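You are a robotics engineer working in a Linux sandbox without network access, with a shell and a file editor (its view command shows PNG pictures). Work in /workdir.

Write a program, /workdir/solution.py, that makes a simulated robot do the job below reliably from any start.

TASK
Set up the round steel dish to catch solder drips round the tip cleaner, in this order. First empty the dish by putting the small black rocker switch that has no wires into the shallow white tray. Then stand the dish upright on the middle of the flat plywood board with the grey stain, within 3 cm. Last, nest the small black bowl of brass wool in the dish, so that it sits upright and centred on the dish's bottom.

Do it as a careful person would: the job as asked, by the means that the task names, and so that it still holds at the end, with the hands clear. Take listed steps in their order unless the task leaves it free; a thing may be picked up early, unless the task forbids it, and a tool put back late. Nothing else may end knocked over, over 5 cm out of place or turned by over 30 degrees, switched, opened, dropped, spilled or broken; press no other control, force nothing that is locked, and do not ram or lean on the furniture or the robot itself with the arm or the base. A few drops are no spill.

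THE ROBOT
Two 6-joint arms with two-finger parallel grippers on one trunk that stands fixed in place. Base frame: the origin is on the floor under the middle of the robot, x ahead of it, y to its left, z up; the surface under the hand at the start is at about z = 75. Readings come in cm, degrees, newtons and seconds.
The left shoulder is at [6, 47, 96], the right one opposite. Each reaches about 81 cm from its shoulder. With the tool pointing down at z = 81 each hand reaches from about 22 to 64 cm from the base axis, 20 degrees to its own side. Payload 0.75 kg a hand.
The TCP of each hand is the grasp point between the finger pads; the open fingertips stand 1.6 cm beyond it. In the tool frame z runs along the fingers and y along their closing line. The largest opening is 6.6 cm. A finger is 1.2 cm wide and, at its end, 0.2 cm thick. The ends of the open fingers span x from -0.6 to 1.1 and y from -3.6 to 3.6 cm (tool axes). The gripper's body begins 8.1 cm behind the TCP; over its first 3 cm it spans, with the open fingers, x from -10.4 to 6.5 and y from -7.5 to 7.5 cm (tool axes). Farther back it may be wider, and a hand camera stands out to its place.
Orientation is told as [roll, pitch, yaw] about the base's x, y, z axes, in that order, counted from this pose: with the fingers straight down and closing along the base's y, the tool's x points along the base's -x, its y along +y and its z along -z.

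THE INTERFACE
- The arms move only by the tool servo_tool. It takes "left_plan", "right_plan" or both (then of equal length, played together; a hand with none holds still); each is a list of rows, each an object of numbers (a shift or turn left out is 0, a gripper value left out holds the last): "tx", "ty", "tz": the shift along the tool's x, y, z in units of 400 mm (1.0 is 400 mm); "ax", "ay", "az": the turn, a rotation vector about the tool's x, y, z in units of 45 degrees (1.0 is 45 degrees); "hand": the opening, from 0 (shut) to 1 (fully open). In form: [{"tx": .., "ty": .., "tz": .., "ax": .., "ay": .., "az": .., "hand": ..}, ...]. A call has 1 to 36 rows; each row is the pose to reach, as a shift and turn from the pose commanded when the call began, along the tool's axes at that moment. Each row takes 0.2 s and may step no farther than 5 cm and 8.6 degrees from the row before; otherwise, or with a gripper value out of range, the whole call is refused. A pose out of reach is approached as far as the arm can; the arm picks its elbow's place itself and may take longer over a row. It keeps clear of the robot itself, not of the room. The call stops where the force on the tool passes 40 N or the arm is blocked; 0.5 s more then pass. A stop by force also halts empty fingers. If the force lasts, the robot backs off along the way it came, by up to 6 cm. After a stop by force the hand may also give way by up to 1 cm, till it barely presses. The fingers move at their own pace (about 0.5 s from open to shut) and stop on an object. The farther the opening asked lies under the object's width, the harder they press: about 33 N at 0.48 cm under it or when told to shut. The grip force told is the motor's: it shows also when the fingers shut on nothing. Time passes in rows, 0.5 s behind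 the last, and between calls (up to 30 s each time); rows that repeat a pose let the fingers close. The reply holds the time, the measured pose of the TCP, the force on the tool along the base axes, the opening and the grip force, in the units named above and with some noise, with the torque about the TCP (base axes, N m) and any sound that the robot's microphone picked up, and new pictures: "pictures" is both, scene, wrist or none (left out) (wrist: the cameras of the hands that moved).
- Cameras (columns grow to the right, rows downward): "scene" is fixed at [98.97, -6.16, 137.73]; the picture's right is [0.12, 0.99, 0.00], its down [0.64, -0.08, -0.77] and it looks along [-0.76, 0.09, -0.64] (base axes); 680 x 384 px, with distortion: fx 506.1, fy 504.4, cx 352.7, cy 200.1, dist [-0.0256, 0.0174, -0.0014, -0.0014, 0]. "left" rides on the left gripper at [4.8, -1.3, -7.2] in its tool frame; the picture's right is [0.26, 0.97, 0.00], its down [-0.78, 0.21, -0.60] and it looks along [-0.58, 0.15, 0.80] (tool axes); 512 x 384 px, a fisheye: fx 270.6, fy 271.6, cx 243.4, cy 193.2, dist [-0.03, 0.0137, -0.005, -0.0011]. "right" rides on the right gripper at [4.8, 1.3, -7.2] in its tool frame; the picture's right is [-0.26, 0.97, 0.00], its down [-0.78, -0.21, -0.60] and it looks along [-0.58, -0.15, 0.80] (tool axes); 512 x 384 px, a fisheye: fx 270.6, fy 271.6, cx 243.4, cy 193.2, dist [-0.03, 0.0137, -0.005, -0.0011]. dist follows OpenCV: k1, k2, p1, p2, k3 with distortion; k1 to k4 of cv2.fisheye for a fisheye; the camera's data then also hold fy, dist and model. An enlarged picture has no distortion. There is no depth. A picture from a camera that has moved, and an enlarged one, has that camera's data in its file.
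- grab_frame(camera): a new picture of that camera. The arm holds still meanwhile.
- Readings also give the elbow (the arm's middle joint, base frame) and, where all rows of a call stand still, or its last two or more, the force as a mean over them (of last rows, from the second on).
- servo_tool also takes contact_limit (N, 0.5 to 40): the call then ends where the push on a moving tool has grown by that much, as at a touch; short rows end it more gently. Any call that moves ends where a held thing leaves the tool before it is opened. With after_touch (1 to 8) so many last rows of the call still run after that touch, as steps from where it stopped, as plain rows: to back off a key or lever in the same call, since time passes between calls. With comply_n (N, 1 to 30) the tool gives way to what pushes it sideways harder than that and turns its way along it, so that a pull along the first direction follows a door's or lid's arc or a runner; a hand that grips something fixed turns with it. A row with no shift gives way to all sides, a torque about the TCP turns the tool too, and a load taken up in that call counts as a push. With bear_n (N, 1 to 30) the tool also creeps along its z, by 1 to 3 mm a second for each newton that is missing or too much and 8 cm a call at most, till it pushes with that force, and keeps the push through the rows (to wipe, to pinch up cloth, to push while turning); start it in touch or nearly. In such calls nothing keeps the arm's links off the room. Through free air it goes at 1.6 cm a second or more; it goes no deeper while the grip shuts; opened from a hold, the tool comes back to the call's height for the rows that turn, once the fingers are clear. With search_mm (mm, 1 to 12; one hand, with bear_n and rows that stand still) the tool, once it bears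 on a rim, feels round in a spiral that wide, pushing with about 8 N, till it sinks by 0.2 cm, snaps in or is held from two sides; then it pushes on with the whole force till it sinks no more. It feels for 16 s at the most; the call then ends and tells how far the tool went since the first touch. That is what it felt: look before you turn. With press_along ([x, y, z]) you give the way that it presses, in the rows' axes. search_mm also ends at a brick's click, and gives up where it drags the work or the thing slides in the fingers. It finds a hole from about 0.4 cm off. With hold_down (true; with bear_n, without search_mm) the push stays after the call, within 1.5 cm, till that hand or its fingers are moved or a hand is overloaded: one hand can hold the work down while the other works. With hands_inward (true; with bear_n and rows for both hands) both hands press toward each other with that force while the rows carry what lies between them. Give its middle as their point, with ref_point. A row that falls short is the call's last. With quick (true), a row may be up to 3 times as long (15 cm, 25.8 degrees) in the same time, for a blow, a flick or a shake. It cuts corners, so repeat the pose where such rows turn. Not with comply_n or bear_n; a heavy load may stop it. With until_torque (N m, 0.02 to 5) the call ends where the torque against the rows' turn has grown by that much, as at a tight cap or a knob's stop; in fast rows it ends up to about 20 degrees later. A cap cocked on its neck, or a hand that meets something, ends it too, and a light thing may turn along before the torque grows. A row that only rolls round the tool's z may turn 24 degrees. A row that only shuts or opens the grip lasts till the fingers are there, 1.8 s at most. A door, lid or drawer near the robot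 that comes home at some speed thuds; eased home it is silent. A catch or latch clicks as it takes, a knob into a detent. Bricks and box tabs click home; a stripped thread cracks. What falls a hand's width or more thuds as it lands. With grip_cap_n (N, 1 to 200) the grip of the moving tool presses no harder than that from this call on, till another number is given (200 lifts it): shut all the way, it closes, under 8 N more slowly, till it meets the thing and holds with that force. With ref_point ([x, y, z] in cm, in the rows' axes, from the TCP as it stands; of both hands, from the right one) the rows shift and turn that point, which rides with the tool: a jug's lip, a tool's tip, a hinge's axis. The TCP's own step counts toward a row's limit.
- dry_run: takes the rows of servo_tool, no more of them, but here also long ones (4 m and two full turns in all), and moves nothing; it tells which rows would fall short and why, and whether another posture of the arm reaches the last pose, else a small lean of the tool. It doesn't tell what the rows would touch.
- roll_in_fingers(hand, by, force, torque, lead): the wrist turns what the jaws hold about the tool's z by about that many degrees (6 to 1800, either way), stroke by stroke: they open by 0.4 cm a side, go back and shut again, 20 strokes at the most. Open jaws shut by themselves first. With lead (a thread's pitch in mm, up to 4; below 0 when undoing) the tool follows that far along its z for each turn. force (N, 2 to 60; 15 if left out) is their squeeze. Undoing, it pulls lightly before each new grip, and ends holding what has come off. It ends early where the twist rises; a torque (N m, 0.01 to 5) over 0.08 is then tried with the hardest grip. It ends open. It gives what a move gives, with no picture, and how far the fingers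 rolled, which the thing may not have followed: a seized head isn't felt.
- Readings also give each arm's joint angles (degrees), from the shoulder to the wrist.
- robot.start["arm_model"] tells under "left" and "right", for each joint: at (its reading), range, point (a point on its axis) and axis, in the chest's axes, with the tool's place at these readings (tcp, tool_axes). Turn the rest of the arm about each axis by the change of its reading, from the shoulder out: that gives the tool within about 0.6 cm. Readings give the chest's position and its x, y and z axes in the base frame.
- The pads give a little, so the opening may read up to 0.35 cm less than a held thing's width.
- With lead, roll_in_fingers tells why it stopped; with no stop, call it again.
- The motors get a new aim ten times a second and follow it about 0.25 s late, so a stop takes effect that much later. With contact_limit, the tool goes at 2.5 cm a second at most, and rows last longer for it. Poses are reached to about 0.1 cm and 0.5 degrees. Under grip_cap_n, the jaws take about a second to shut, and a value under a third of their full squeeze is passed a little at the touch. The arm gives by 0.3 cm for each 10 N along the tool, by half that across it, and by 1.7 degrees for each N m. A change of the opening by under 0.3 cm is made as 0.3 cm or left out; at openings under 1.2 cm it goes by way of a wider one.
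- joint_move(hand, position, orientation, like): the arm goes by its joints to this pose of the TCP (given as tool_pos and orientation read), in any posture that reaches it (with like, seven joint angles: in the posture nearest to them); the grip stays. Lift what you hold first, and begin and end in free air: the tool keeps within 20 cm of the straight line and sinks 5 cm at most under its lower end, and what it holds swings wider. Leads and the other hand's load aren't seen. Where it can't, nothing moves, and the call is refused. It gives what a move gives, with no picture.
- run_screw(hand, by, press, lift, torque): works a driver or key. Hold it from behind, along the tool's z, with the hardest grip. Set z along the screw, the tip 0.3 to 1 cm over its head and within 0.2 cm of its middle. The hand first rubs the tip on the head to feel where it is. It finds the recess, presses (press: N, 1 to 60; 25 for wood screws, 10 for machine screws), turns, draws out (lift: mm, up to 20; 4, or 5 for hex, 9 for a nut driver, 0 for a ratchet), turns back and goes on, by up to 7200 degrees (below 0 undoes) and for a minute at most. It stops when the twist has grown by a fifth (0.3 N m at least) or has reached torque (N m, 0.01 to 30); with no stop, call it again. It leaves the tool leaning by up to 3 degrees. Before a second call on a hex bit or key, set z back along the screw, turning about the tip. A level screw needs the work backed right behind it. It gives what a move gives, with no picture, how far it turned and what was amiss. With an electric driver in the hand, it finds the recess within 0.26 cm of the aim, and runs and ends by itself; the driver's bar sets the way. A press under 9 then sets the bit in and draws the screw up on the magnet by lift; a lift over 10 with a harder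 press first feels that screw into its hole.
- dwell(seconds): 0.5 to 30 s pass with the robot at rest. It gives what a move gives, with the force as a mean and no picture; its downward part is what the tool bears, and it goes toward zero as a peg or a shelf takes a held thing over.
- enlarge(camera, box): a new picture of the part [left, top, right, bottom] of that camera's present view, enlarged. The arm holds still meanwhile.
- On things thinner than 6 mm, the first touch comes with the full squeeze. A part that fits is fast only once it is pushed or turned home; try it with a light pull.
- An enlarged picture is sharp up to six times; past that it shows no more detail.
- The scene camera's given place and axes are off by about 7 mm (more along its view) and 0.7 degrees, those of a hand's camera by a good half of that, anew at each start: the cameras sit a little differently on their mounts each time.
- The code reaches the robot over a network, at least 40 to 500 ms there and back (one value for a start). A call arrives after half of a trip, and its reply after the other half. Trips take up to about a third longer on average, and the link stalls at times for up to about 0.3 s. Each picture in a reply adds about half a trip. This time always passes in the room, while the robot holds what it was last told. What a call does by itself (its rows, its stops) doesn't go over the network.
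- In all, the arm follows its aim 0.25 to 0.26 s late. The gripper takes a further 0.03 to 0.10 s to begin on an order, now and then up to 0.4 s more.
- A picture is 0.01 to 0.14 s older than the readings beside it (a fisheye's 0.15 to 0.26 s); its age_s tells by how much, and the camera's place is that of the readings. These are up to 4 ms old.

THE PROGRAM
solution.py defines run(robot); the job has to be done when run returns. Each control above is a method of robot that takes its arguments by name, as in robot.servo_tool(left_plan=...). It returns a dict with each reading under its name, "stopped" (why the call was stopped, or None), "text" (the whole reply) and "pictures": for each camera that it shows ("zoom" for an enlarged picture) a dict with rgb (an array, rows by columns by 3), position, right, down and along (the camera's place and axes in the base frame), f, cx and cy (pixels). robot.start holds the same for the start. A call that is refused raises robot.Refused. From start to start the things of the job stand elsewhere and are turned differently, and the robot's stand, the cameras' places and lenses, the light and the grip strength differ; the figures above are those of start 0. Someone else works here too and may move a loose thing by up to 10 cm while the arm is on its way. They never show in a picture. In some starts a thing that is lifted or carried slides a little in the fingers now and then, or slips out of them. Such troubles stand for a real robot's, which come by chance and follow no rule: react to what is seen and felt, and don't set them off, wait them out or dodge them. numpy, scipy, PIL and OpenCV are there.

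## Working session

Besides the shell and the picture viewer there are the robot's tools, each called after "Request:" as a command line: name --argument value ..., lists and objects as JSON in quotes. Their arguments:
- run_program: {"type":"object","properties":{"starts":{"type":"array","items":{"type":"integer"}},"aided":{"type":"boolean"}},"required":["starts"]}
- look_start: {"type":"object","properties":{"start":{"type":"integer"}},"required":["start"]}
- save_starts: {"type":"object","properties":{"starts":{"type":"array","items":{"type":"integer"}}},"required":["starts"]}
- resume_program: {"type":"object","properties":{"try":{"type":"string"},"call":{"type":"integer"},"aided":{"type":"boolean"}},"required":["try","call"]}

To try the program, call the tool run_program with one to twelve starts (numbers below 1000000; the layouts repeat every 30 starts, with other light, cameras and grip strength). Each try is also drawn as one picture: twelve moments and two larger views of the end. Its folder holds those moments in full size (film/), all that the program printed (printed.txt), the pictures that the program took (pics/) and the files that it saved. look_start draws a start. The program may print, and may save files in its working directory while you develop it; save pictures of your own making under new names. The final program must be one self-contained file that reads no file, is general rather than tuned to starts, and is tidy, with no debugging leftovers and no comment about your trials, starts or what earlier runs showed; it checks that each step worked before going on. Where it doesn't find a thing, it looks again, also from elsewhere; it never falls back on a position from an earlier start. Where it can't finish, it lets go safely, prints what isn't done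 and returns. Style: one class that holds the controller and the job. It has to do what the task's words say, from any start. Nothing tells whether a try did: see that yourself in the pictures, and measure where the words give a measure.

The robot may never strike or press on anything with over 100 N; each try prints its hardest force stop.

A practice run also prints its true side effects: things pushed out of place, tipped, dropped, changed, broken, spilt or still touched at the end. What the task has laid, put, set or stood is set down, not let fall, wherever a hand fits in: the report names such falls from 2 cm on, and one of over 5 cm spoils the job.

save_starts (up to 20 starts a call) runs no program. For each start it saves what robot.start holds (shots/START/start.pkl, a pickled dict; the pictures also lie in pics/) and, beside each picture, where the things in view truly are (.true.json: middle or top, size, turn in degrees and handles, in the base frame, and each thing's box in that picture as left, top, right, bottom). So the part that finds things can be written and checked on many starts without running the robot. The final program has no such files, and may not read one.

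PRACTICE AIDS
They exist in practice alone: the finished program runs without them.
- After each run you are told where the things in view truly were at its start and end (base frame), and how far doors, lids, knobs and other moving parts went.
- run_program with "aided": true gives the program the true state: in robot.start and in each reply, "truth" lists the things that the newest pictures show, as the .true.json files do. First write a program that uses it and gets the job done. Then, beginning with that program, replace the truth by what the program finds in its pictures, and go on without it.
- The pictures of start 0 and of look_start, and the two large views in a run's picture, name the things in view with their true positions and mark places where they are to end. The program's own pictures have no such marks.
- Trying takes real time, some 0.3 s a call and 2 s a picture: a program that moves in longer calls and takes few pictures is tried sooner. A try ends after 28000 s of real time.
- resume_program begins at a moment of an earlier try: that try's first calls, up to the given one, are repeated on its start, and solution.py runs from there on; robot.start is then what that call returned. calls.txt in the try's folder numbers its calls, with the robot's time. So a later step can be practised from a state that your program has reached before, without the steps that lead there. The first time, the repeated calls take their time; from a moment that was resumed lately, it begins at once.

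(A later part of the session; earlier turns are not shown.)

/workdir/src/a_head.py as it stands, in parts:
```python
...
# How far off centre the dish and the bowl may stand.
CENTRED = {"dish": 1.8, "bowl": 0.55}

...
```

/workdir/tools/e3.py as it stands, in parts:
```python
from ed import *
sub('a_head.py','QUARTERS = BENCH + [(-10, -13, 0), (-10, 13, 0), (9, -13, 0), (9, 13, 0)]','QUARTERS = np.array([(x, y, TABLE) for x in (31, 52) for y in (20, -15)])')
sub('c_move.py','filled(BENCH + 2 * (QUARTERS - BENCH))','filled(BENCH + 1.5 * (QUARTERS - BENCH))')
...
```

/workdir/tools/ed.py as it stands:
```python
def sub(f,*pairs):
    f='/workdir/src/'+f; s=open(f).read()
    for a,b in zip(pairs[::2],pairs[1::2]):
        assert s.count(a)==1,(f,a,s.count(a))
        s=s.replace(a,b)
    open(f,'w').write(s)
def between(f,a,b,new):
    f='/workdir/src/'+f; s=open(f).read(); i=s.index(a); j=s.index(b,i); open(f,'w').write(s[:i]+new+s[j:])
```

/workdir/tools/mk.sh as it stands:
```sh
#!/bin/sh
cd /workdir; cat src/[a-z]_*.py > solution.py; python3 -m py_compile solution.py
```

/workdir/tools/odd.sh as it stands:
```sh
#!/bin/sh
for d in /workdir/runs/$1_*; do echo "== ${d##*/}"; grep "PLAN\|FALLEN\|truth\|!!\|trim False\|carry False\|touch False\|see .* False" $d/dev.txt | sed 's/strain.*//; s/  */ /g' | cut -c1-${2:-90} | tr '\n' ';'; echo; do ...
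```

Request:
run_program --starts '[76,77,78,79,90,91,92,93,94,95,96,97]' --aided true

```text
start 76: the program ran to its end; ended at 215 s after 135 calls; force stops 0; side effects: none; picture: runs/037_start76/film.png
truly, at the start (base frame, cm): spare rocker switch middle [53.0, 10.0, 76.5], turned -90.0 degrees; sleeve tray top [37.2, 23.8, 75.4], turned 131.0 degrees; steel dish middle [53.0, 10.0, 77.0], turned -90.0 degrees; plywood offcut middle [32.9, 6.7, 75.9], turned 174.0 degrees; brass wool tip cleaner middle [52.2, -9.2, 76.4], turned 13.0 degrees; sleeve tray middle [37.2, 23.8, 75.8], turned 131.0 degrees; spare switch rocker middle [53.0, 10.0, 77.6], turned to -8.0 degrees (shut -8.0, open 8.0); wooden stick middle [31.0, 41.0, 75.2], turned -76.0 degrees; tape measure middle [66.0, 13.0, 78.3], turned -80.0 degrees; soldering iron rest middle [55.0, 48.0, 77.7], turned -86.0 degrees; pliers handle middle [36.8, 54.0, 75.5], turned to 41.0 degrees (shut 0.0, open 44.0); wax tin middle [66.0, 2.0, 76.0], turned -90.0 degrees; light bar middle [65.5, 39.5, 75.5], turned -90.0 degrees
truly, at the end (base frame, cm): spare rocker switch middle [37.0, 24.1, 76.5], turned -90.0 degrees; sleeve tray top [37.2, 23.8, 75.4], turned 131.0 degrees; steel dish middle [32.9, 6.7, 78.8], turned -167.0 degrees; plywood offcut middle [32.9, 6.7, 75.9], turned 174.0 degrees; brass wool tip cleaner middle [33.1, 6.9, 78.6], turned 35.0 degrees; spare switch rocker middle [37.0, 24.1, 77.6], turned to -8.0 degrees (shut -8.0, open 8.0); wooden stick middle [31.0, 41.0, 75.2], turned -76.0 degrees; sleeve tray middle [37.2, 23.8, 75.8], turned 131.0 degrees; pliers handle middle [36.8, 54.0, 75.5], turned to 41.0 degrees (shut 0.0, open 44.0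); hinged desk lid middle [45.0, -48.0, 72.9], turned to -0.0 degrees (shut 0.0, open 80.0); flat-nose pliers middle [37.4, 60.1, 75.6], turned -90.0 degrees; soldering iron rest middle [55.0, 48.0, 77.7], turned -86.0 degrees; wired switch rocker middle [24.2, 67.1, 76.5], turned to -8.0 degrees (shut -8.0, open 8.0); wired rocker switch middle [24.8, 67.8, 75.9], turned -36.0 degrees
truly, parts that move: spare switch rocker turns from -8 (shut) to 8 (open) degrees: -8 at the start, -8 to -8 on the way, -8 at the end; pliers handle turns from 0 (shut) to 44 (open) degrees: 41 at the start, 41 to 41 on the way, 41 at the end; hinged desk lid turns from 0 (shut) to 80 (open) degrees: -0 at the start, -0 to -0 on the way, -0 at the end; wired switch rocker turns from -8 (shut) to 8 (open) degrees: -8 at the start, -8 to -8 on the way, -8 at the end; lid stay tube turns from -5 (shut) to 60 (open) degrees: -0.1 at the start, -0.1 to -0.1 on the way, -0.1 at the end
switch to tray: done
dish to board: done
bowl to dish: done
TRUE dish-board 0.00 bowl-dish 0.28 switch-tray 0.36 tilts [0, 0, 0] calls 135 pics 48

start 77: the program ran to its end; ended at 192 s after 124 calls; force stops 0; side effects: none; picture: runs/037_start77/film.png
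truly, at the start (base frame, cm): spare rocker switch middle [53.0, 10.0, 76.5], turned -90.0 degrees; sleeve tray top [40.8, 20.7, 75.4], turned 94.0 degrees; steel dish middle [53.0, 10.0, 77.0], turned -90.0 degrees; plywood offcut middle [35.1, -9.8, 75.9], turned -175.0 degrees; brass wool tip cleaner middle [52.4, -7.3, 76.4], turned -101.0 degrees; sleeve tray middle [40.8, 20.7, 75.8], turned 94.0 degrees; spare switch rocker middle [53.0, 10.0, 77.6], turned to -8.0 degrees (shut -8.0, open 8.0); sponge middle [66.0, -9.0, 76.6]; wooden stick middle [31.0, 41.0, 75.2], turned -76.0 degrees; wax tin middle [66.0, 2.0, 76.0], turned -90.0 degrees; tape measure middle [66.0, 13.0, 78.3], turned -80.0 degrees
truly, at the end (base frame, cm): spare rocker switch middle [40.2, 20.8, 76.5], turned -91.0 degrees; sleeve tray top [40.8, 20.7, 75.4], turned 94.0 degrees; steel dish middle [34.8, -10.1, 78.8], turned -108.0 degrees; plywood offcut middle [35.1, -9.8, 75.9], turned -175.0 degrees; brass wool tip cleaner middle [34.8, -9.9, 78.6], turned -92.0 degrees; wooden stick middle [31.0, 41.0, 75.2], turned -76.0 degrees; spare switch rocker middle [40.2, 20.8, 77.6], turned to -8.0 degrees (shut -8.0, open 8.0); sleeve tray middle [40.8, 20.7, 75.8], turned 94.0 degrees; pliers handle middle [36.8, 54.0, 75.5], turned to 41.0 degrees (shut 0.0, open 44.0); hinged desk lid middle [45.0, -48.0, 72.9], turned to -0.0 degrees (shut 0.0, open 80.0); flat-nose pliers middle [37.4, 60.1, 75.6], turned -90.0 degrees; soldering iron rest middle [55.0, 47.9, 77.7], turned -86.0 degrees; wired rocker switch middle [24.8, 67.8, 75.9], turned -36.0 degrees
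truly, parts that move: spare switch rocker turns from -8 (shut) to 8 (open) degrees: -8 at the start, -8 to -8 on the way, -8 at the end; pliers handle turns from 0 (shut) to 44 (open) degrees: 41 at the start, 41 to 41 on the way, 41 at the end; hinged desk lid turns from 0 (shut) to 80 (open) degrees: -0 at the start, -0 to -0 on the way, -0 at the end; lid stay tube turns from -5 (shut) to 60 (open) degrees: -0.1 at the start, -0.1 to -0.1 on the way, -0.1 at the end
switch to tray: done
dish to board: done
bowl to dish: done
TRUE dish-board 0.42 bowl-dish 0.20 switch-tray 0.61 tilts [0, 0, 0] calls 124 pics 47

start 78: the program ran to its end; ended at 224 s after 132 calls; force stops 0; side effects: none; picture: runs/037_start78/film.png
truly, at the start (base frame, cm): spare rocker switch middle [53.0, 5.0, 76.5], turned -90.0 degrees; sleeve tray top [30.0, 15.4, 75.4], turned 119.0 degrees; steel dish middle [53.0, 5.0, 77.0], turned -90.0 degrees; plywood offcut middle [35.3, -9.9, 75.9], turned -76.0 degrees; brass wool tip cleaner middle [55.4, -16.2, 76.4], turned -102.0 degrees; sleeve tray middle [30.0, 15.4, 75.8], turned 119.0 degrees; spare switch rocker middle [53.0, 5.0, 77.6], turned to -8.0 degrees (shut -8.0, open 8.0); wooden stick middle [31.0, 36.0, 75.2], turned -76.0 degrees; sponge middle [66.0, -14.0, 76.6]; wax tin middle [66.0, -3.0, 76.0], turned -90.0 degrees; tape measure middle [66.0, 8.0, 78.3], turned -80.0 degrees; pliers handle middle [36.8, 49.0, 75.5], turned to 41.0 degrees (shut 0.0, open 44.0); hinged desk lid middle [45.0, -53.0, 72.9], turned to -0.0 degrees (shut 0.0, open 80.0); soldering iron rest middle [55.0, 43.0, 77.7], turned -86.0 degrees
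truly, at the end (base frame, cm): spare rocker switch middle [29.6, 15.1, 76.5], turned -89.0 degrees; sleeve tray top [29.8, 15.1, 75.4], turned 119.0 degrees; steel dish middle [35.2, -10.4, 78.8], turned -110.0 degrees; plywood offcut middle [35.3, -9.9, 75.9], turned -76.0 degrees; brass wool tip cleaner middle [35.3, -10.3, 78.6], turned -89.0 degrees; wooden stick middle [31.0, 36.0, 75.2], turned -76.0 degrees; spare switch rocker middle [29.6, 15.1, 77.6], turned to -8.0 degrees (shut -8.0, open 8.0); sleeve tray middle [29.8, 15.1, 75.8], turned 119.0 degrees; pliers handle middle [36.8, 49.0, 75.5], turned to 41.0 degrees (shut 0.0, open 44.0); flat-nose pliers middle [37.4, 55.1, 75.6], turned -90.0 degrees; soldering iron rest middle [55.0, 43.0, 77.7], turned -86.0 degrees; wired rocker switch middle [24.8, 62.8, 75.9], turned -36.0 degrees; hinged desk lid middle [45.0, -53.0, 72.9], turned to -0.0 degrees (shut 0.0, open 80.0); switch wire middle [28.5, 65.6, 75.5]; lamp return wire middle [28.3, 66.1, 75.4]; threaded heat-shrink sleeve middle [30.9, 66.1, 75.7], turned -147.0 degrees
truly, parts that move: spare switch rocker turns from -8 (shut) to 8 (open) degrees: -8 at the start, -8 to -8 on the way, -8 at the end; pliers handle turns from 0 (shut) to 44 (open) degrees: 41 at the start, 41 to 41 on the way, 41 at the end; hinged desk lid turns from 0 (shut) to 80 (open) degrees: -0 at the start, -0 to -0 on the way, -0 at the end; wired switch rocker turns from -8 (shut) to 8 (open) degrees: -8 at the start, -8 to -8 on the way, -8 at the end; lid stay tube turns from -5 (shut) to 60 (open) degrees: -0.1 at the start, -0.1 to -0.1 on the way, -0.1 at the end
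switch to tray: done
dish to board: done
bowl to dish: done
TRUE dish-board 0.51 bowl-dish 0.14 switch-tray 0.20 tilts [0, 0, 0] calls 132 pics 47

start 79: the program ran to its end; ended at 292 s after 174 calls; force stops 0; side effects: none; picture: runs/037_start79/film.png
truly, at the start (base frame, cm): spare rocker switch middle [53.0, -5.0, 76.5], turned -90.0 degrees; sleeve tray top [41.1, 14.1, 75.4], turned -9.0 degrees; steel dish middle [53.0, -5.0, 77.0], turned -90.0 degrees; plywood offcut middle [32.6, -11.5, 75.9], turned -109.0 degrees; brass wool tip cleaner middle [53.9, -20.3, 76.4], turned 154.0 degrees; sleeve tray middle [41.1, 14.1, 75.8], turned -9.0 degrees; wooden stick middle [31.0, 26.0, 75.2], turned -76.0 degrees; spare switch rocker middle [53.0, -5.0, 77.6], turned to -8.0 degrees (shut -8.0, open 8.0); pliers handle middle [36.8, 39.0, 75.5], turned to 41.0 degrees (shut 0.0, open 44.0); soldering iron rest middle [55.0, 33.0, 77.7], turned -86.0 degrees; tape measure middle [66.0, -2.0, 78.3], turned -80.0 degrees; light bar middle [65.5, 24.5, 75.5], turned -90.0 degrees
truly, at the end (base frame, cm): spare rocker switch middle [40.9, 14.3, 76.5], turned -66.0 degrees; sleeve tray top [41.1, 14.1, 75.4], turned -9.0 degrees; steel dish middle [32.6, -11.3, 78.8], turned -174.0 degrees; plywood offcut middle [32.6, -11.5, 75.9], turned -109.0 degrees; brass wool tip cleaner middle [32.7, -11.2, 78.6], turned 168.0 degrees; wooden stick middle [31.0, 26.0, 75.2], turned -76.0 degrees; pliers handle middle [36.8, 39.0, 75.5], turned to 41.0 degrees (shut 0.0, open 44.0); flat-nose pliers middle [37.4, 45.1, 75.6], turned -90.0 degrees; spare switch rocker middle [40.9, 14.3, 77.6], turned to -8.0 degrees (shut -8.0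, open 8.0); sleeve tray middle [41.1, 14.1, 75.8], turned -9.0 degrees; wired rocker switch middle [24.8, 52.8, 75.9], turned -36.0 degrees; soldering iron rest middle [55.0, 33.0, 77.7], turned -86.0 degrees; insulating tape middle [55.0, 49.0, 75.9], turned -90.0 degrees
truly, parts that move: spare switch rocker turns from -8 (shut) to 8 (open) degrees: -8 at the start, -8 to -8 on the way, -8 at the end; pliers handle turns from 0 (shut) to 44 (open) degrees: 41 at the start, 41 to 41 on the way, 41 at the end; wired switch rocker turns from -8 (shut) to 8 (open) degrees: -8 at the start, -8 to -8 on the way, -8 at the end
switch to tray: done
dish to board: done
bowl to dish: done
TRUE dish-board 0.20 bowl-dish 0.14 switch-tray 0.28 tilts [0, 0, 0] calls 174 pics 57

start 90: the program ran to its end; ended at 239 s after 141 calls; force stops 0; side effects: none; picture: runs/037_start90/film.png
truly, at the start (base frame, cm): spare rocker switch middle [53.0, 5.0, 76.5], turned -90.0 degrees; sleeve tray top [34.6, 21.7, 75.4], turned -86.0 degrees; steel dish middle [53.0, 5.0, 77.0], turned -90.0 degrees; plywood offcut middle [30.8, -11.1, 75.9], turned -89.0 degrees; brass wool tip cleaner middle [53.5, -13.8, 76.4], turned -64.0 degrees; sleeve tray middle [34.6, 21.7, 75.8], turned -86.0 degrees; spare switch rocker middle [53.0, 5.0, 77.6], turned to -8.0 degrees (shut -8.0, open 8.0); wooden stick middle [31.0, 36.0, 75.2], turned -76.0 degrees; tape measure middle [66.0, 8.0, 78.3], turned -80.0 degrees; sponge middle [66.0, -14.0, 76.6]; wax tin middle [66.0, -3.0, 76.0], turned -90.0 degrees
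truly, at the end (base frame, cm): spare rocker switch middle [34.2, 21.5, 76.5], turned -81.0 degrees; sleeve tray top [34.9, 21.5, 75.4], turned -86.0 degrees; steel dish middle [30.9, -11.3, 78.8], turned -122.0 degrees; plywood offcut middle [30.8, -11.1, 75.9], turned -89.0 degrees; brass wool tip cleaner middle [30.8, -11.2, 78.6], turned -55.0 degrees; spare switch rocker middle [34.3, 21.5, 77.6], turned to -8.0 degrees (shut -8.0, open 8.0); wooden stick middle [31.0, 36.0, 75.2], turned -76.0 degrees; sleeve tray middle [34.9, 21.5, 75.8], turned -86.0 degrees; pliers handle middle [36.8, 49.0, 75.5], turned to 41.0 degrees (shut 0.0, open 44.0); flat-nose pliers middle [37.4, 55.1, 75.6], turned -90.0 degrees; soldering iron rest middle [55.0, 42.9, 77.7], turned -86.0 degrees; wired rocker switch middle [24.8, 62.8, 75.9], turned -36.0 degrees; hinged desk lid middle [45.0, -53.0, 72.9], turned to -0.0 degrees (shut 0.0, open 80.0)
truly, parts that move: spare switch rocker turns from -8 (shut) to 8 (open) degrees: -8 at the start, -8 to -8 on the way, -8 at the end; pliers handle turns from 0 (shut) to 44 (open) degrees: 41 at the start, 41 to 41 on the way, 41 at the end; wired switch rocker turns from -8 (shut) to 8 (open) degrees: -8 at the start, -8 to -8 on the way, -8 at the end; hinged desk lid turns from 0 (shut) to 80 (open) degrees: -0 at the start, -0 to -0 on the way, -0 at the end
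switch to tray: done
dish to board: done
bowl to dish: done
TRUE dish-board 0.22 bowl-dish 0.14 switch-tray 0.70 tilts [0, 0, 0] calls 141 pics 47

start 91: the program ran to its end; ended at 235 s after 132 calls; force stops 0; side effects: none; picture: runs/037_start91/film.png
truly, at the start (base frame, cm): spare rocker switch middle [53.0, 10.0, 76.5], turned -90.0 degrees; sleeve tray top [36.1, 26.7, 75.4], turned -158.0 degrees; steel dish middle [53.0, 10.0, 77.0], turned -90.0 degrees; plywood offcut middle [38.0, -1.0, 75.9], turned -90.0 degrees; brass wool tip cleaner middle [54.9, -8.7, 76.4], turned -85.0 degrees; sleeve tray middle [36.1, 26.7, 75.8], turned -158.0 degrees; spare switch rocker middle [53.0, 10.0, 77.6], turned to -8.0 degrees (shut -8.0, open 8.0); wooden stick middle [31.0, 41.0, 75.2], turned -76.0 degrees; sponge middle [66.0, -9.0, 76.6]; wax tin middle [66.0, 2.0, 76.0], turned -90.0 degrees; tape measure middle [66.0, 13.0, 78.3], turned -80.0 degrees
truly, at the end (base frame, cm): spare rocker switch middle [35.8, 27.0, 76.5], turned -90.0 degrees; sleeve tray top [36.1, 26.7, 75.4], turned -158.0 degrees; steel dish middle [37.9, -1.2, 78.8], turned -126.0 degrees; plywood offcut middle [38.0, -1.0, 75.9], turned -90.0 degrees; brass wool tip cleaner middle [37.9, -0.9, 78.6], turned -69.0 degrees; spare switch rocker middle [35.9, 27.0, 77.6], turned to -8.0 degrees (shut -8.0, open 8.0); sleeve tray middle [36.1, 26.7, 75.8], turned -158.0 degrees; wooden stick middle [31.0, 41.0, 75.2], turned -76.0 degrees; pliers handle middle [36.8, 54.0, 75.5], turned to 41.0 degrees (shut 0.0, open 44.0); hinged desk lid middle [45.0, -48.0, 72.9], turned to -0.0 degrees (shut 0.0, open 80.0); flat-nose pliers middle [37.4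, 60.1, 75.6], turned -90.0 degrees; soldering iron rest middle [55.0, 47.9, 77.7], turned -86.0 degrees; wired switch rocker middle [24.2, 67.1, 76.5], turned to -8.0 degrees (shut -8.0, open 8.0)
truly, parts that move: spare switch rocker turns from -8 (shut) to 8 (open) degrees: -8 at the start, -8 to -8 on the way, -8 at the end; pliers handle turns from 0 (shut) to 44 (open) degrees: 41 at the start, 41 to 41 on the way, 41 at the end; wired switch rocker turns from -8 (shut) to 8 (open) degrees: -8 at the start, -8 to -8 on the way, -8 at the end; hinged desk lid turns from 0 (shut) to 80 (open) degrees: -0 at the start, -0 to -0 on the way, -0 at the end; lid stay tube turns from -5 (shut) to 60 (open) degrees: -0.1 at the start, -0.1 to -0.1 on the way, -0.1 at the end
switch to tray: done
dish to board: done
bowl to dish: done
TRUE dish-board 0.22 bowl-dish 0.30 switch-tray 0.42 tilts [0, 0, 0] calls 132 pics 47

start 92: the program ran to its end; ended at 235 s after 127 calls; force stops 0; side effects: none; picture: runs/037_start92/film.png
truly, at the start (base frame, cm): spare rocker switch middle [53.0, 10.0, 76.5], turned -90.0 degrees; sleeve tray top [36.0, 22.1, 75.4], turned 108.0 degrees; steel dish middle [53.0, 10.0, 77.0], turned -90.0 degrees; plywood offcut middle [33.2, -4.5, 75.9], turned 120.0 degrees; brass wool tip cleaner middle [51.9, -7.1, 76.4], turned -174.0 degrees; sleeve tray middle [36.0, 22.1, 75.8], turned 108.0 degrees; spare switch rocker middle [53.0, 10.0, 77.6], turned to -8.0 degrees (shut -8.0, open 8.0); wooden stick middle [31.0, 41.0, 75.2], turned -76.0 degrees; sponge middle [66.0, -9.0, 76.6]
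truly, at the end (base frame, cm): spare rocker switch middle [35.9, 22.2, 76.5], turned -90.0 degrees; sleeve tray top [36.0, 22.1, 75.4], turned 108.0 degrees; steel dish middle [33.4, -4.7, 78.8], turned -124.0 degrees; plywood offcut middle [33.2, -4.5, 75.9], turned 120.0 degrees; brass wool tip cleaner middle [33.5, -4.6, 78.6], turned -160.0 degrees; spare switch rocker middle [35.9, 22.2, 77.6], turned to -8.0 degrees (shut -8.0, open 8.0); wooden stick middle [31.0, 41.0, 75.2], turned -76.0 degrees; sleeve tray middle [36.0, 22.1, 75.8], turned 108.0 degrees; pliers handle middle [36.8, 54.0, 75.5], turned to 41.0 degrees (shut 0.0, open 44.0); hinged desk lid middle [45.0, -48.0, 72.9], turned to -0.0 degrees (shut 0.0, open 80.0); flat-nose pliers middle [37.4, 60.1, 75.6], turned -90.0 degrees; soldering iron rest middle [55.0, 48.0, 77.7], turned -86.0 degrees
truly, parts that move: spare switch rocker turns from -8 (shut) to 8 (open) degrees: -8 at the start, -8 to -8 on the way, -8 at the end; pliers handle turns from 0 (shut) to 44 (open) degrees: 41 at the start, 41 to 41 on the way, 41 at the end; wired switch rocker turns from -8 (shut) to 8 (open) degrees: -8 at the start, -8 to -8 on the way, -8 at the end; hinged desk lid turns from 0 (shut) to 80 (open) degrees: -0 at the start, -0 to -0 on the way, -0 at the end; lid stay tube turns from -5 (shut) to 60 (open) degrees: -0.1 at the start, -0.1 to -0.1 on the way, -0.1 at the end
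switch to tray: done
dish to board: done
bowl to dish: done
TRUE dish-board 0.28 bowl-dish 0.14 switch-tray 0.14 tilts [0, 0, 0] calls 127 pics 47

start 93: the program ran to its end; ended at 226 s after 141 calls; force stops 0; side effects: none; picture: runs/037_start93/film.png
truly, at the start (base frame, cm): spare rocker switch middle [53.0, 0.0, 76.5], turned -90.0 degrees; sleeve tray top [34.9, 10.5, 75.4], turned -98.0 degrees; steel dish middle [53.0, 0.0, 77.0], turned -90.0 degrees; plywood offcut middle [35.2, -15.1, 75.9], turned -94.0 degrees; brass wool tip cleaner middle [54.3, -13.6, 76.4], turned -38.0 degrees; sleeve tray middle [34.9, 10.5, 75.8], turned -98.0 degrees; spare switch rocker middle [53.0, 0.0, 77.6], turned to -8.0 degrees (shut -8.0, open 8.0); wooden stick middle [31.0, 31.0, 75.2], turned -76.0 degrees; tape measure middle [66.0, 3.0, 78.3], turned -80.0 degrees; pliers handle middle [36.8, 44.0, 75.5], turned to 41.0 degrees (shut 0.0, open 44.0)
truly, at the end (base frame, cm): spare rocker switch middle [34.7, 10.2, 76.5], turned -78.0 degrees; sleeve tray top [35.0, 10.3, 75.4], turned -98.0 degrees; steel dish middle [35.5, -15.2, 78.8], turned -69.0 degrees; plywood offcut middle [35.2, -15.1, 75.9], turned -94.0 degrees; brass wool tip cleaner middle [35.7, -15.1, 78.6], turned -35.0 degrees; wooden stick middle [31.0, 31.0, 75.2], turned -76.0 degrees; spare switch rocker middle [34.7, 10.2, 77.6], turned to -8.0 degrees (shut -8.0, open 8.0); sleeve tray middle [35.0, 10.3, 75.8], turned -98.0 degrees; hinged desk lid middle [45.0, -58.0, 72.9], turned to -0.0 degrees (shut 0.0, open 80.0)
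truly, parts that move: spare switch rocker turns from -8 (shut) to 8 (open) degrees: -8 at the start, -8 to -8 on the way, -8 at the end; pliers handle turns from 0 (shut) to 44 (open) degrees: 41 at the start, 41 to 41 on the way, 41 at the end; wired switch rocker turns from -8 (shut) to 8 (open) degrees: -8 at the start, -8 to -8 on the way, -8 at the end; hinged desk lid turns from 0 (shut) to 80 (open) degrees: -0 at the start, -0 to -0 on the way, -0 at the end
switch to tray: done
dish to board: done
bowl to dish: done
TRUE dish-board 0.32 bowl-dish 0.22 switch-tray 0.32 tilts [0, 0, 0] calls 141 pics 53

start 94: the program ran to its end; ended at 266 s after 149 calls; force stops 0; side effects: none; picture: runs/037_start94/film.png
truly, at the start (base frame, cm): spare rocker switch middle [53.0, 10.0, 76.5], turned -90.0 degrees; sleeve tray top [38.0, 24.8, 75.4], turned -75.0 degrees; steel dish middle [53.0, 10.0, 77.0], turned -90.0 degrees; plywood offcut middle [32.7, -4.1, 75.9], turned -89.0 degrees; brass wool tip cleaner middle [53.7, -2.1, 76.4], turned -58.0 degrees; spare switch rocker middle [53.0, 10.0, 77.6], turned to -8.0 degrees (shut -8.0, open 8.0); sleeve tray middle [38.0, 24.8, 75.8], turned -75.0 degrees; sponge middle [66.0, -9.0, 76.6]; wooden stick middle [31.0, 41.0, 75.2], turned -76.0 degrees; wax tin middle [66.0, 2.0, 76.0], turned -90.0 degrees; tape measure middle [66.0, 13.0, 78.3], turned -80.0 degrees
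truly, at the end (base frame, cm): spare rocker switch middle [37.8, 25.0, 76.5], turned -93.0 degrees; sleeve tray top [38.0, 24.8, 75.4], turned -75.0 degrees; steel dish middle [32.6, -4.1, 78.8], turned -122.0 degrees; plywood offcut middle [32.7, -4.1, 75.9], turned -89.0 degrees; brass wool tip cleaner middle [32.7, -4.5, 78.6], turned -80.0 degrees; spare switch rocker middle [37.8, 25.0, 77.6], turned to -8.0 degrees (shut -8.0, open 8.0); wooden stick middle [31.0, 41.0, 75.2], turned -76.0 degrees; sleeve tray middle [38.0, 24.8, 75.8], turned -75.0 degrees; pliers handle middle [36.8, 54.0, 75.5], turned to 41.0 degrees (shut 0.0, open 44.0); hinged desk lid middle [45.0, -48.0, 72.9], turned to -0.0 degrees (shut 0.0, open 80.0); flat-nose pliers middle [37.4, 60.1, 75.6], turned -90.0 degrees
truly, parts that move: spare switch rocker turns from -8 (shut) to 8 (open) degrees: -8 at the start, -8 to -8 on the way, -8 at the end; pliers handle turns from 0 (shut) to 44 (open) degrees: 41 at the start, 41 to 41 on the way, 41 at the end; hinged desk lid turns from 0 (shut) to 80 (open) degrees: -0 at the start, -0 to -0 on the way, -0 at the end; wired switch rocker turns from -8 (shut) to 8 (open) degrees: -8 at the start, -8 to -8 on the way, -8 at the end
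switch to tray: done
dish to board: done
bowl to dish: done
TRUE dish-board 0.10 bowl-dish 0.41 switch-tray 0.28 tilts [0, 0, 0] calls 149 pics 53

start 95: the program ran to its end; ended at 218 s after 133 calls; force stops 0; side effects: none; picture: runs/037_start95/film.png
truly, at the start (base frame, cm): spare rocker switch middle [53.0, 0.0, 76.5], turned -90.0 degrees; sleeve tray top [37.1, 11.7, 75.4], turned -143.0 degrees; steel dish middle [53.0, 0.0, 77.0], turned -90.0 degrees; plywood offcut middle [33.4, -8.0, 75.9], turned -6.0 degrees; brass wool tip cleaner middle [51.1, -21.5, 76.4], turned 179.0 degrees; sleeve tray middle [37.1, 11.7, 75.8], turned -143.0 degrees; spare switch rocker middle [53.0, 0.0, 77.6], turned to -8.0 degrees (shut -8.0, open 8.0); wooden stick middle [31.0, 31.0, 75.2], turned -76.0 degrees; tape measure middle [66.0, 3.0, 78.3], turned -80.0 degrees; pliers handle middle [36.8, 44.0, 75.5], turned to 41.0 degrees (shut 0.0, open 44.0); soldering iron rest middle [55.0, 38.0, 77.7], turned -86.0 degrees; light bar middle [65.5, 29.5, 75.5], turned -90.0 degrees; wax tin middle [66.0, -8.0, 76.0], turned -90.0 degrees; sponge middle [66.0, -19.0, 76.6]
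truly, at the end (base frame, cm): spare rocker switch middle [37.0, 11.6, 76.5], turned -78.0 degrees; sleeve tray top [37.1, 11.7, 75.4], turned -143.0 degrees; steel dish middle [33.1, -8.0, 78.8], turned -89.0 degrees; plywood offcut middle [33.4, -8.0, 75.9], turned -6.0 degrees; brass wool tip cleaner middle [33.1, -7.9, 78.6], turned -148.0 degrees; wooden stick middle [31.0, 31.0, 75.2], turned -76.0 degrees; pliers handle middle [36.8, 44.0, 75.5], turned to 41.0 degrees (shut 0.0, open 44.0); spare switch rocker middle [37.0, 11.6, 77.6], turned to -8.0 degrees (shut -8.0, open 8.0); sleeve tray middle [37.1, 11.7, 75.8], turned -143.0 degrees; flat-nose pliers middle [37.4, 50.1, 75.6], turned -90.0 degrees; wired switch rocker middle [24.2, 57.1, 76.5], turned to -8.0 degrees (shut -8.0, open 8.0); wired rocker switch middle [24.8, 57.8, 75.9], turned -36.0 degrees; soldering iron rest middle [55.0, 38.0, 77.7], turned -86.0 degrees; switch wire middle [28.5, 60.6, 75.5]; threaded heat-shrink sleeve middle [30.9, 61.1, 75.7], turned -147.0 degrees; lamp return wire middle [28.3, 61.1, 75.4]
truly, parts that move: spare switch rocker turns from -8 (shut) to 8 (open) degrees: -8 at the start, -8 to -8 on the way, -8 at the end; pliers handle turns from 0 (shut) to 44 (open) degrees: 41 at the start, 41 to 41 on the way, 41 at the end; wired switch rocker turns from -8 (shut) to 8 (open) degrees: -8 at the start, -8 to -8 on the way, -8 at the end; hinged desk lid turns from 0 (shut) to 80 (open) degrees: -0 at the start, -0 to -0 on the way, -0 at the end
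switch to tray: done
dish to board: done
bowl to dish: done
TRUE dish-board 0.30 bowl-dish 0.10 switch-tray 0.14 tilts [0, 0, 0] calls 133 pics 46

start 96: the program ran to its end; ended at 279 s after 171 calls; force stops 0; side effects: none; picture: runs/037_start96/film.png
truly, at the start (base frame, cm): spare rocker switch middle [53.0, 0.0, 76.5], turned -90.0 degrees; sleeve tray top [36.3, 8.2, 75.4], turned -9.0 degrees; steel dish middle [53.0, 0.0, 77.0], turned -90.0 degrees; plywood offcut middle [34.0, -11.5, 75.9], turned -108.0 degrees; brass wool tip cleaner middle [54.8, -21.6, 76.4], turned -160.0 degrees; sleeve tray middle [36.3, 8.2, 75.8], turned -9.0 degrees; spare switch rocker middle [53.0, 0.0, 77.6], turned to -8.0 degrees (shut -8.0, open 8.0); wooden stick middle [31.0, 31.0, 75.2], turned -76.0 degrees; sponge middle [66.0, -19.0, 76.6]
truly, at the end (base frame, cm): spare rocker switch middle [36.2, 7.8, 76.5], turned -77.0 degrees; sleeve tray top [36.3, 8.0, 75.4], turned -9.0 degrees; steel dish middle [33.9, -13.2, 78.8], turned -62.0 degrees; plywood offcut middle [34.0, -11.5, 75.9], turned -108.0 degrees; brass wool tip cleaner middle [34.0, -13.2, 78.6], turned -132.0 degrees; wooden stick middle [31.0, 31.0, 75.2], turned -76.0 degrees; pliers handle middle [36.8, 44.0, 75.5], turned to 41.0 degrees (shut 0.0, open 44.0); spare switch rocker middle [36.2, 7.8, 77.6], turned to -8.0 degrees (shut -8.0, open 8.0); flat-nose pliers middle [37.4, 50.1, 75.6], turned -90.0 degrees; sleeve tray middle [36.3, 8.0, 75.8], turned -9.0 degrees; soldering iron rest middle [55.0, 37.9, 77.7], turned -86.0 degrees; hinged desk lid middle [45.0, -58.0, 72.9], turned to -0.0 degrees (shut 0.0, open 80.0)
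truly, parts that move: spare switch rocker turns from -8 (shut) to 8 (open) degrees: -8 at the start, -8 to -8 on the way, -8 at the end; pliers handle turns from 0 (shut) to 44 (open) degrees: 41 at the start, 41 to 41 on the way, 41 at the end; wired switch rocker turns from -8 (shut) to 8 (open) degrees: -8 at the start, -8 to -8 on the way, -8 at the end; lid stay tube turns from -5 (shut) to 60 (open) degrees: -0.1 at the start, -0.1 to -0.1 on the way, -0.1 at the end; hinged desk lid turns from 0 (shut) to 80 (open) degrees: -0 at the start, -0 to -0 on the way, -0 at the end
switch to tray: done
dish to board: done
bowl to dish: done
TRUE dish-board 1.70 bowl-dish 0.10 switch-tray 0.22 tilts [0, 0, 0] calls 171 pics 55

start 97: the program ran to its end; ended at 264 s after 157 calls; force stops 0; side effects: none; picture: runs/037_start97/film.png
truly, at the start (base frame, cm): spare rocker switch middle [53.0, 5.0, 76.5], turned -90.0 degrees; sleeve tray top [37.0, 17.9, 75.4], turned 117.0 degrees; steel dish middle [53.0, 5.0, 77.0], turned -90.0 degrees; plywood offcut middle [32.6, -11.3, 75.9], turned 0.0 degrees; brass wool tip cleaner middle [54.0, -12.4, 76.4], turned -28.0 degrees; sleeve tray middle [37.0, 17.9, 75.8], turned 117.0 degrees; wooden stick middle [31.0, 36.0, 75.2], turned -76.0 degrees; spare switch rocker middle [53.0, 5.0, 77.6], turned to -8.0 degrees (shut -8.0, open 8.0); sponge middle [66.0, -14.0, 76.6]; pliers handle middle [36.8, 49.0, 75.5], turned to 41.0 degrees (shut 0.0, open 44.0); soldering iron rest middle [55.0, 42.9, 77.7], turned -86.0 degrees; tape measure middle [66.0, 8.0, 78.3], turned -80.0 degrees; wax tin middle [66.0, -3.0, 76.0], turned -90.0 degrees; light bar middle [65.5, 34.5, 75.5], turned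 -90.0 degrees; hinged desk lid middle [45.0, -53.0, 72.9], turned to -0.0 degrees (shut 0.0, open 80.0)
truly, at the end (base frame, cm): spare rocker switch middle [36.7, 17.9, 76.5], turned -78.0 degrees; sleeve tray top [37.0, 17.9, 75.4], turned 117.0 degrees; steel dish middle [32.6, -11.3, 78.8], turned -120.0 degrees; plywood offcut middle [32.6, -11.3, 75.9], turned 0.0 degrees; brass wool tip cleaner middle [32.6, -11.3, 78.6], turned -14.0 degrees; wooden stick middle [31.0, 36.0, 75.2], turned -76.0 degrees; spare switch rocker middle [36.7, 17.9, 77.6], turned to -8.0 degrees (shut -8.0, open 8.0); sleeve tray middle [37.0, 17.9, 75.8], turned 117.0 degrees; pliers handle middle [36.8, 49.0, 75.5], turned to 41.0 degrees (shut 0.0, open 44.0); flat-nose pliers middle [37.4, 55.1, 75.6], turned -90.0 degrees; wired switch rocker middle [24.2, 62.1, 76.5], turned to -8.0 degrees (shut -8.0, open 8.0); soldering iron rest middle [55.0, 42.9, 77.7], turned -86.0 degrees; hinged desk lid middle [45.0, -53.0, 72.9], turned to -0.0 degrees (shut 0.0, open 80.0); wired rocker switch middle [24.8, 62.8, 75.9], turned -36.0 degrees; switch wire middle [28.5, 65.6, 75.5]; lamp return wire middle [28.4, 66.1, 75.4]
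truly, parts that move: spare switch rocker turns from -8 (shut) to 8 (open) degrees: -8 at the start, -8 to -8 on the way, -8 at the end; pliers handle turns from 0 (shut) to 44 (open) degrees: 41 at the start, 41 to 41 on the way, 41 at the end; hinged desk lid turns from 0 (shut) to 80 (open) degrees: -0 at the start, -0 to -0 on the way, -0 at the end; wired switch rocker turns from -8 (shut) to 8 (open) degrees: -8 at the start, -8 to -8 on the way, -8 at the end
   !! [105] stopped stopped in row 14 (right hand): the held thing left the tool; the commanded pose is now the measured one
switch to tray: done
dish to board: done
bowl to dish: done
TRUE dish-board 0.00 bowl-dish 0.00 switch-tray 0.30 tilts [0, 0, 0] calls 157 pics 58
```

```bash
cd /workdir && for s in 79 94 97 93; do echo "== $s"; grep "PLAN\|FALLEN\|truth\|!!\|trim False\|carry False\|touch False\|see .* False" runs/037_start$s/dev.txt | sed 's/strain.*//; s/  */ /g' | cut -c1-75 | tr '\n' ';'; echo; done; echo; awk '/PLAN dish/{p=1} /PLAN bowl/{p=0} p' runs/037_start96/dev.txt | grep -v "trim True" | cut -c1-165
```

```text
== 79
 [29|12] PLAN switch right q 0 lean 20 ; ## truth switch [42.0, 1.8, 79.1] -> [41.5, 1.7, 76.1] tilt 0; [63|23] PLAN switch left q 0 lean 8 ; ## truth switch [40.5, 14.3, 78.9] -> [40.9, 14.3, 76.5] tilt 0; [94|33] PLAN dish right q 0 lean 11 ; ## truth dish [32.5, -11.0, 80.7] -> [32.5, -11.3, 78.8] tilt 0; [132|43] PLAN bowl right q 0 lean 4 ; ## truth bowl [32.8, -11.5, 83.3] -> [32.7, -11.2, 78.6] tilt 0;
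== 94
 [29|12] PLAN switch left q 0 lean 12 ; ## truth switch [38.2, 24.7, 79.2] -> [37.8, 25.0, 76.5] tilt 0; [67|22] PLAN dish left q 0 lean 12 ; ## truth dish [32.8, -3.6, 80.0] -> [32.5, -4.1, 78.8] tilt 0; [99|33] PLAN bowl right q 0 lean 24 ; ## truth bowl [53.7, -2.1, 76.4] -> [55.0, 2.8, 76.4] tilt 0; [107|35] see right bowl False 0.00/1.00 0.44/0.72 0.38/0.36; [116|39] FALLEN True [55.03 2.76 75.13] tilt 0 [ 0. -0.] off [ 0.03 -0.04 ; [116|39] PLAN bowl left q 0 lean 28 ; ## truth bowl [32.7, -4.3, 83.4] -> [32.7, -4.5, 78.6] tilt 0;
== 97
 [29|12] PLAN switch left q 0 lean 20 ; ## truth switch [36.6, 17.8, 79.2] -> [36.7, 17.9, 76.5] tilt 0; [56|22] PLAN dish left q 0 lean 14 ; ## truth dish [32.6, -11.0, 80.0] -> [32.6, -11.3, 78.8] tilt 0; [87|33] PLAN bowl right q 0 lean 12 ; [108|39] carry False [ 32.9 -11.21 80.35] err [11.84 -0.8 5.39 -0.17 -0.44; ## truth bowl [53.8, -12.6, 78.4] -> [47.5, -11.8, 76.4] tilt 0; [118|44] FALLEN True [ 47.67 -11.72 75.16] tilt 0 [-0. -0.] off [0.17 0.08; [118|44] PLAN bowl right q 0 lean 4 ; ## truth bowl [32.7, -11.4, 83.3] -> [32.6, -11.3, 78.6] tilt 0;
== 93
 [29|12] PLAN switch right q 0 lean 28 ; ## truth switch [35.0, 9.9, 78.8] -> [34.7, 10.2, 76.5] tilt 0; [61|22] PLAN dish right q 0 lean 16 ; ## truth dish [35.3, -15.4, 80.1] -> [35.4, -15.2, 78.8] tilt 0; [89|33] PLAN bowl right q 0 lean 8 ; ## truth bowl [54.3, -13.6, 76.4] -> [52.4, -6.1, 76.4] tilt 0; [95|35] see right bowl False 0.00/1.00 0.93/0.40; [104|39] FALLEN True [52.09 -6.51 75.04] tilt 0 [-0. 0.] off [-0.31 -0.41 ; [104|39] PLAN bowl right q 0 lean 12 ; ## truth bowl [35.4, -15.1, 83.4] -> [35.7, -15.1, 78.6] tilt 0;

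  [60|22] PLAN dish right q 0 lean 19 strain 0.4 gap 1.89 0.6s
  [61|22] move right [49.7  -6.94 88.16] lean 19 err [-0.29 -0.06 -0.16 -0.37  0.41  0.77] q [ 47.  40.  66. -11.  55.  55.] F [-16.8, -16.8, -0.5] w 6.58
  [62|23] see right dish True 1.00/0.75 [53.19 -0.26 75.14] tilt 0  off [ 0.19 -0.26  0.19] true tilt 0
  [63|23] grip right 2.6 200 -> 2.58 0.0
  [64|23] move right [51.25 -6.23 83.02] lean 19 err [-0.19  0.06  0.03 -0.07  0.17  0.32] q [ 46.  48.  62. -11.  51.  56.] F [-17.4, -15.8, 1.2] w 2.58
  [71|24] see right dish True 1.00/0.54 [53.24 -0.24 75.12] tilt 0  off [ 0.24 -0.24  0.17] true tilt 0
  [72|24] move right [51.89 -5.91 81.11] lean 19 err [-0.23 -0.08  0.11 -0.5  -0.1   0.32] q [ 46.  51.  60. -12.  50.  56.] F [-11.4, -12.4, 3.1] w 2.58
  [77|25] see right dish True 1.00/0.54 [53.25 -0.23 75.11] tilt 0  off [ 0.25 -0.23  0.16] true tilt 0
  [78|25] move right [52.64 -5.54 78.73] lean 19 err [-0.08  0.1  -0.04 -0.17  0.14  0.09] q [ 46.  55.  56. -11.  50.  56.] F [-10.3, -7.6, 3.6] w 2.58
  [81|26] see right dish True 1.00/0.51 [53.25 -0.21 75.1 ] tilt 0  off [ 0.25 -0.21  0.15] true tilt 0
  [82|26] grip right 0 200 -> 0.36 31.0
  [83|26] move right [52.76 -5.54 80.83] lean 20 err [-0.19 -0.26 -0.18 -0.69  0.17  0.33] q [ 45.  53.  56. -11.  52.  55.] F [0.5, 0.3, -8.7] w 0.28
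  [83|26] carry True [52.76 -5.54 78.56] err [-0.19 -0.26  2.09 -0.69  0.17  0.33] q [ 45.  53.  56. -11.  52.  55.] F [0.5, 0.3, -8.7] w 0.28
  [84|27] hold dish 0.28/0.38 0.38/0.39 0.90/0.36 slid [ 0.27 -0.49  0.93  4.18 -0.93 -1.16] tilt 4.4 off [ 0.49  0.24 -0.49] true tilt 8
  [85|28] see scene board True 0.80/0.32 [ 34.17 -11.58  75.  ] tilt 0  off [ 0.17 -0.08 -0.  ] true tilt 0
  [86|28] move right [52.5  -5.84 82.24] lean 19 err [-0.01  0.06 -0.02  0.05  0.12  0.23] q [ 45.  52.  56. -11.  53.  55.] F [-2.9, -2.7, -9.9] w 0.28
  [87|28] carry True [ 35.93 -16.73  80.88] err [ 0.15  0.11  1.36  0.16 -0.55 -0.07] q [ 44.  18. 119.  13.  22.  12.] F [9.9, 11.3, -7.5] w 0.28
  [88|29] hold dish 0.59/0.36 0.59/0.35 0.59/0.36 0.73/0.38 0.59/0.35 0.73/0.38 0.62/0.36 0.56/0.36 0.56/0.36 0.56/0.39 slid [ 0.36  0.4   0.89 -4.15  3.8   0.24] ti
  [88|29] see right board None 0.45/0.18 0.36/0.20 0.36/0.20
  [89|30] see scene board True 1.00/0.71 [ 34.12 -11.64  75.  ] tilt 0  off [ 0.12 -0.14 -0.  ] true tilt 0
  [91|30] move right [ 35.65 -17.11  82.81] lean 22 err [-0.02  0.04 -0.09 -0.1   0.31 -0.05] q [ 47.  16. 121.  -3.  20.  29.] F [10.2, 7.6, -5.6] w 0.28
  [93|30] touch True 0.61(-6) 0.24(7) -0.14(6) err [-0.02  0.04 -0.14 -0.14 -0.27  0.21] q [ 47.  18. 121.  -4.  19.  29.] F [2.7, 1.8, 5.5] w 0.28
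  [94|30] grip right 3.4000000000000004 200 -> 3.36 0.1
  [95|30] move right [ 34.45 -18.26  86.  ] lean 22 err [ 0.02  0.06  0.24  0.21 -0.07 -0.21] q [ 47.   9. 123.  -4.  25.  30.] F [9.7, 9.8, -6.3] w 3.36
  [96|30] grip right 6.6 200 -> 6.58 0.1
   ## truth dish [34.1, -12.1, 80.5] -> [34.1, -13.0, 78.8] tilt 0
  [97|31] see right board True 0.81/0.55 [ 34.13 -11.46  75.  ] tilt 0  off [0.13 0.04 0.  ] true tilt 0
  [97|31] see right dish True 0.81/0.65 [ 34.26 -12.82  76.73] tilt 0  off [ 0.16  0.18 -0.02] true tilt 0
  [97|31] DONE dish [ 0.13 -1.37  1.72]
  [98|32] see scene dish True 1.00/0.72 [ 34.27 -13.08  76.73] tilt 0  off [ 0.17 -0.08 -0.02] true tilt 0
  [99|33] see scene bowl True 0.89/1.00 [ 54.8  -21.86  75.  ] tilt 0  off [-0.   -0.26  0.  ] true tilt 0
```

```bash
cd /workdir/tools && python3 - <<'EOF'
from ed import *
sub('a_head.py','CENTRED = {"dish": 1.8, "bowl": 0.55}','CENTRED = {"dish": 1.5, "bowl": 0.55}')
EOF
cd .. && sh tools/mk.sh
```

```text
(no output)
```

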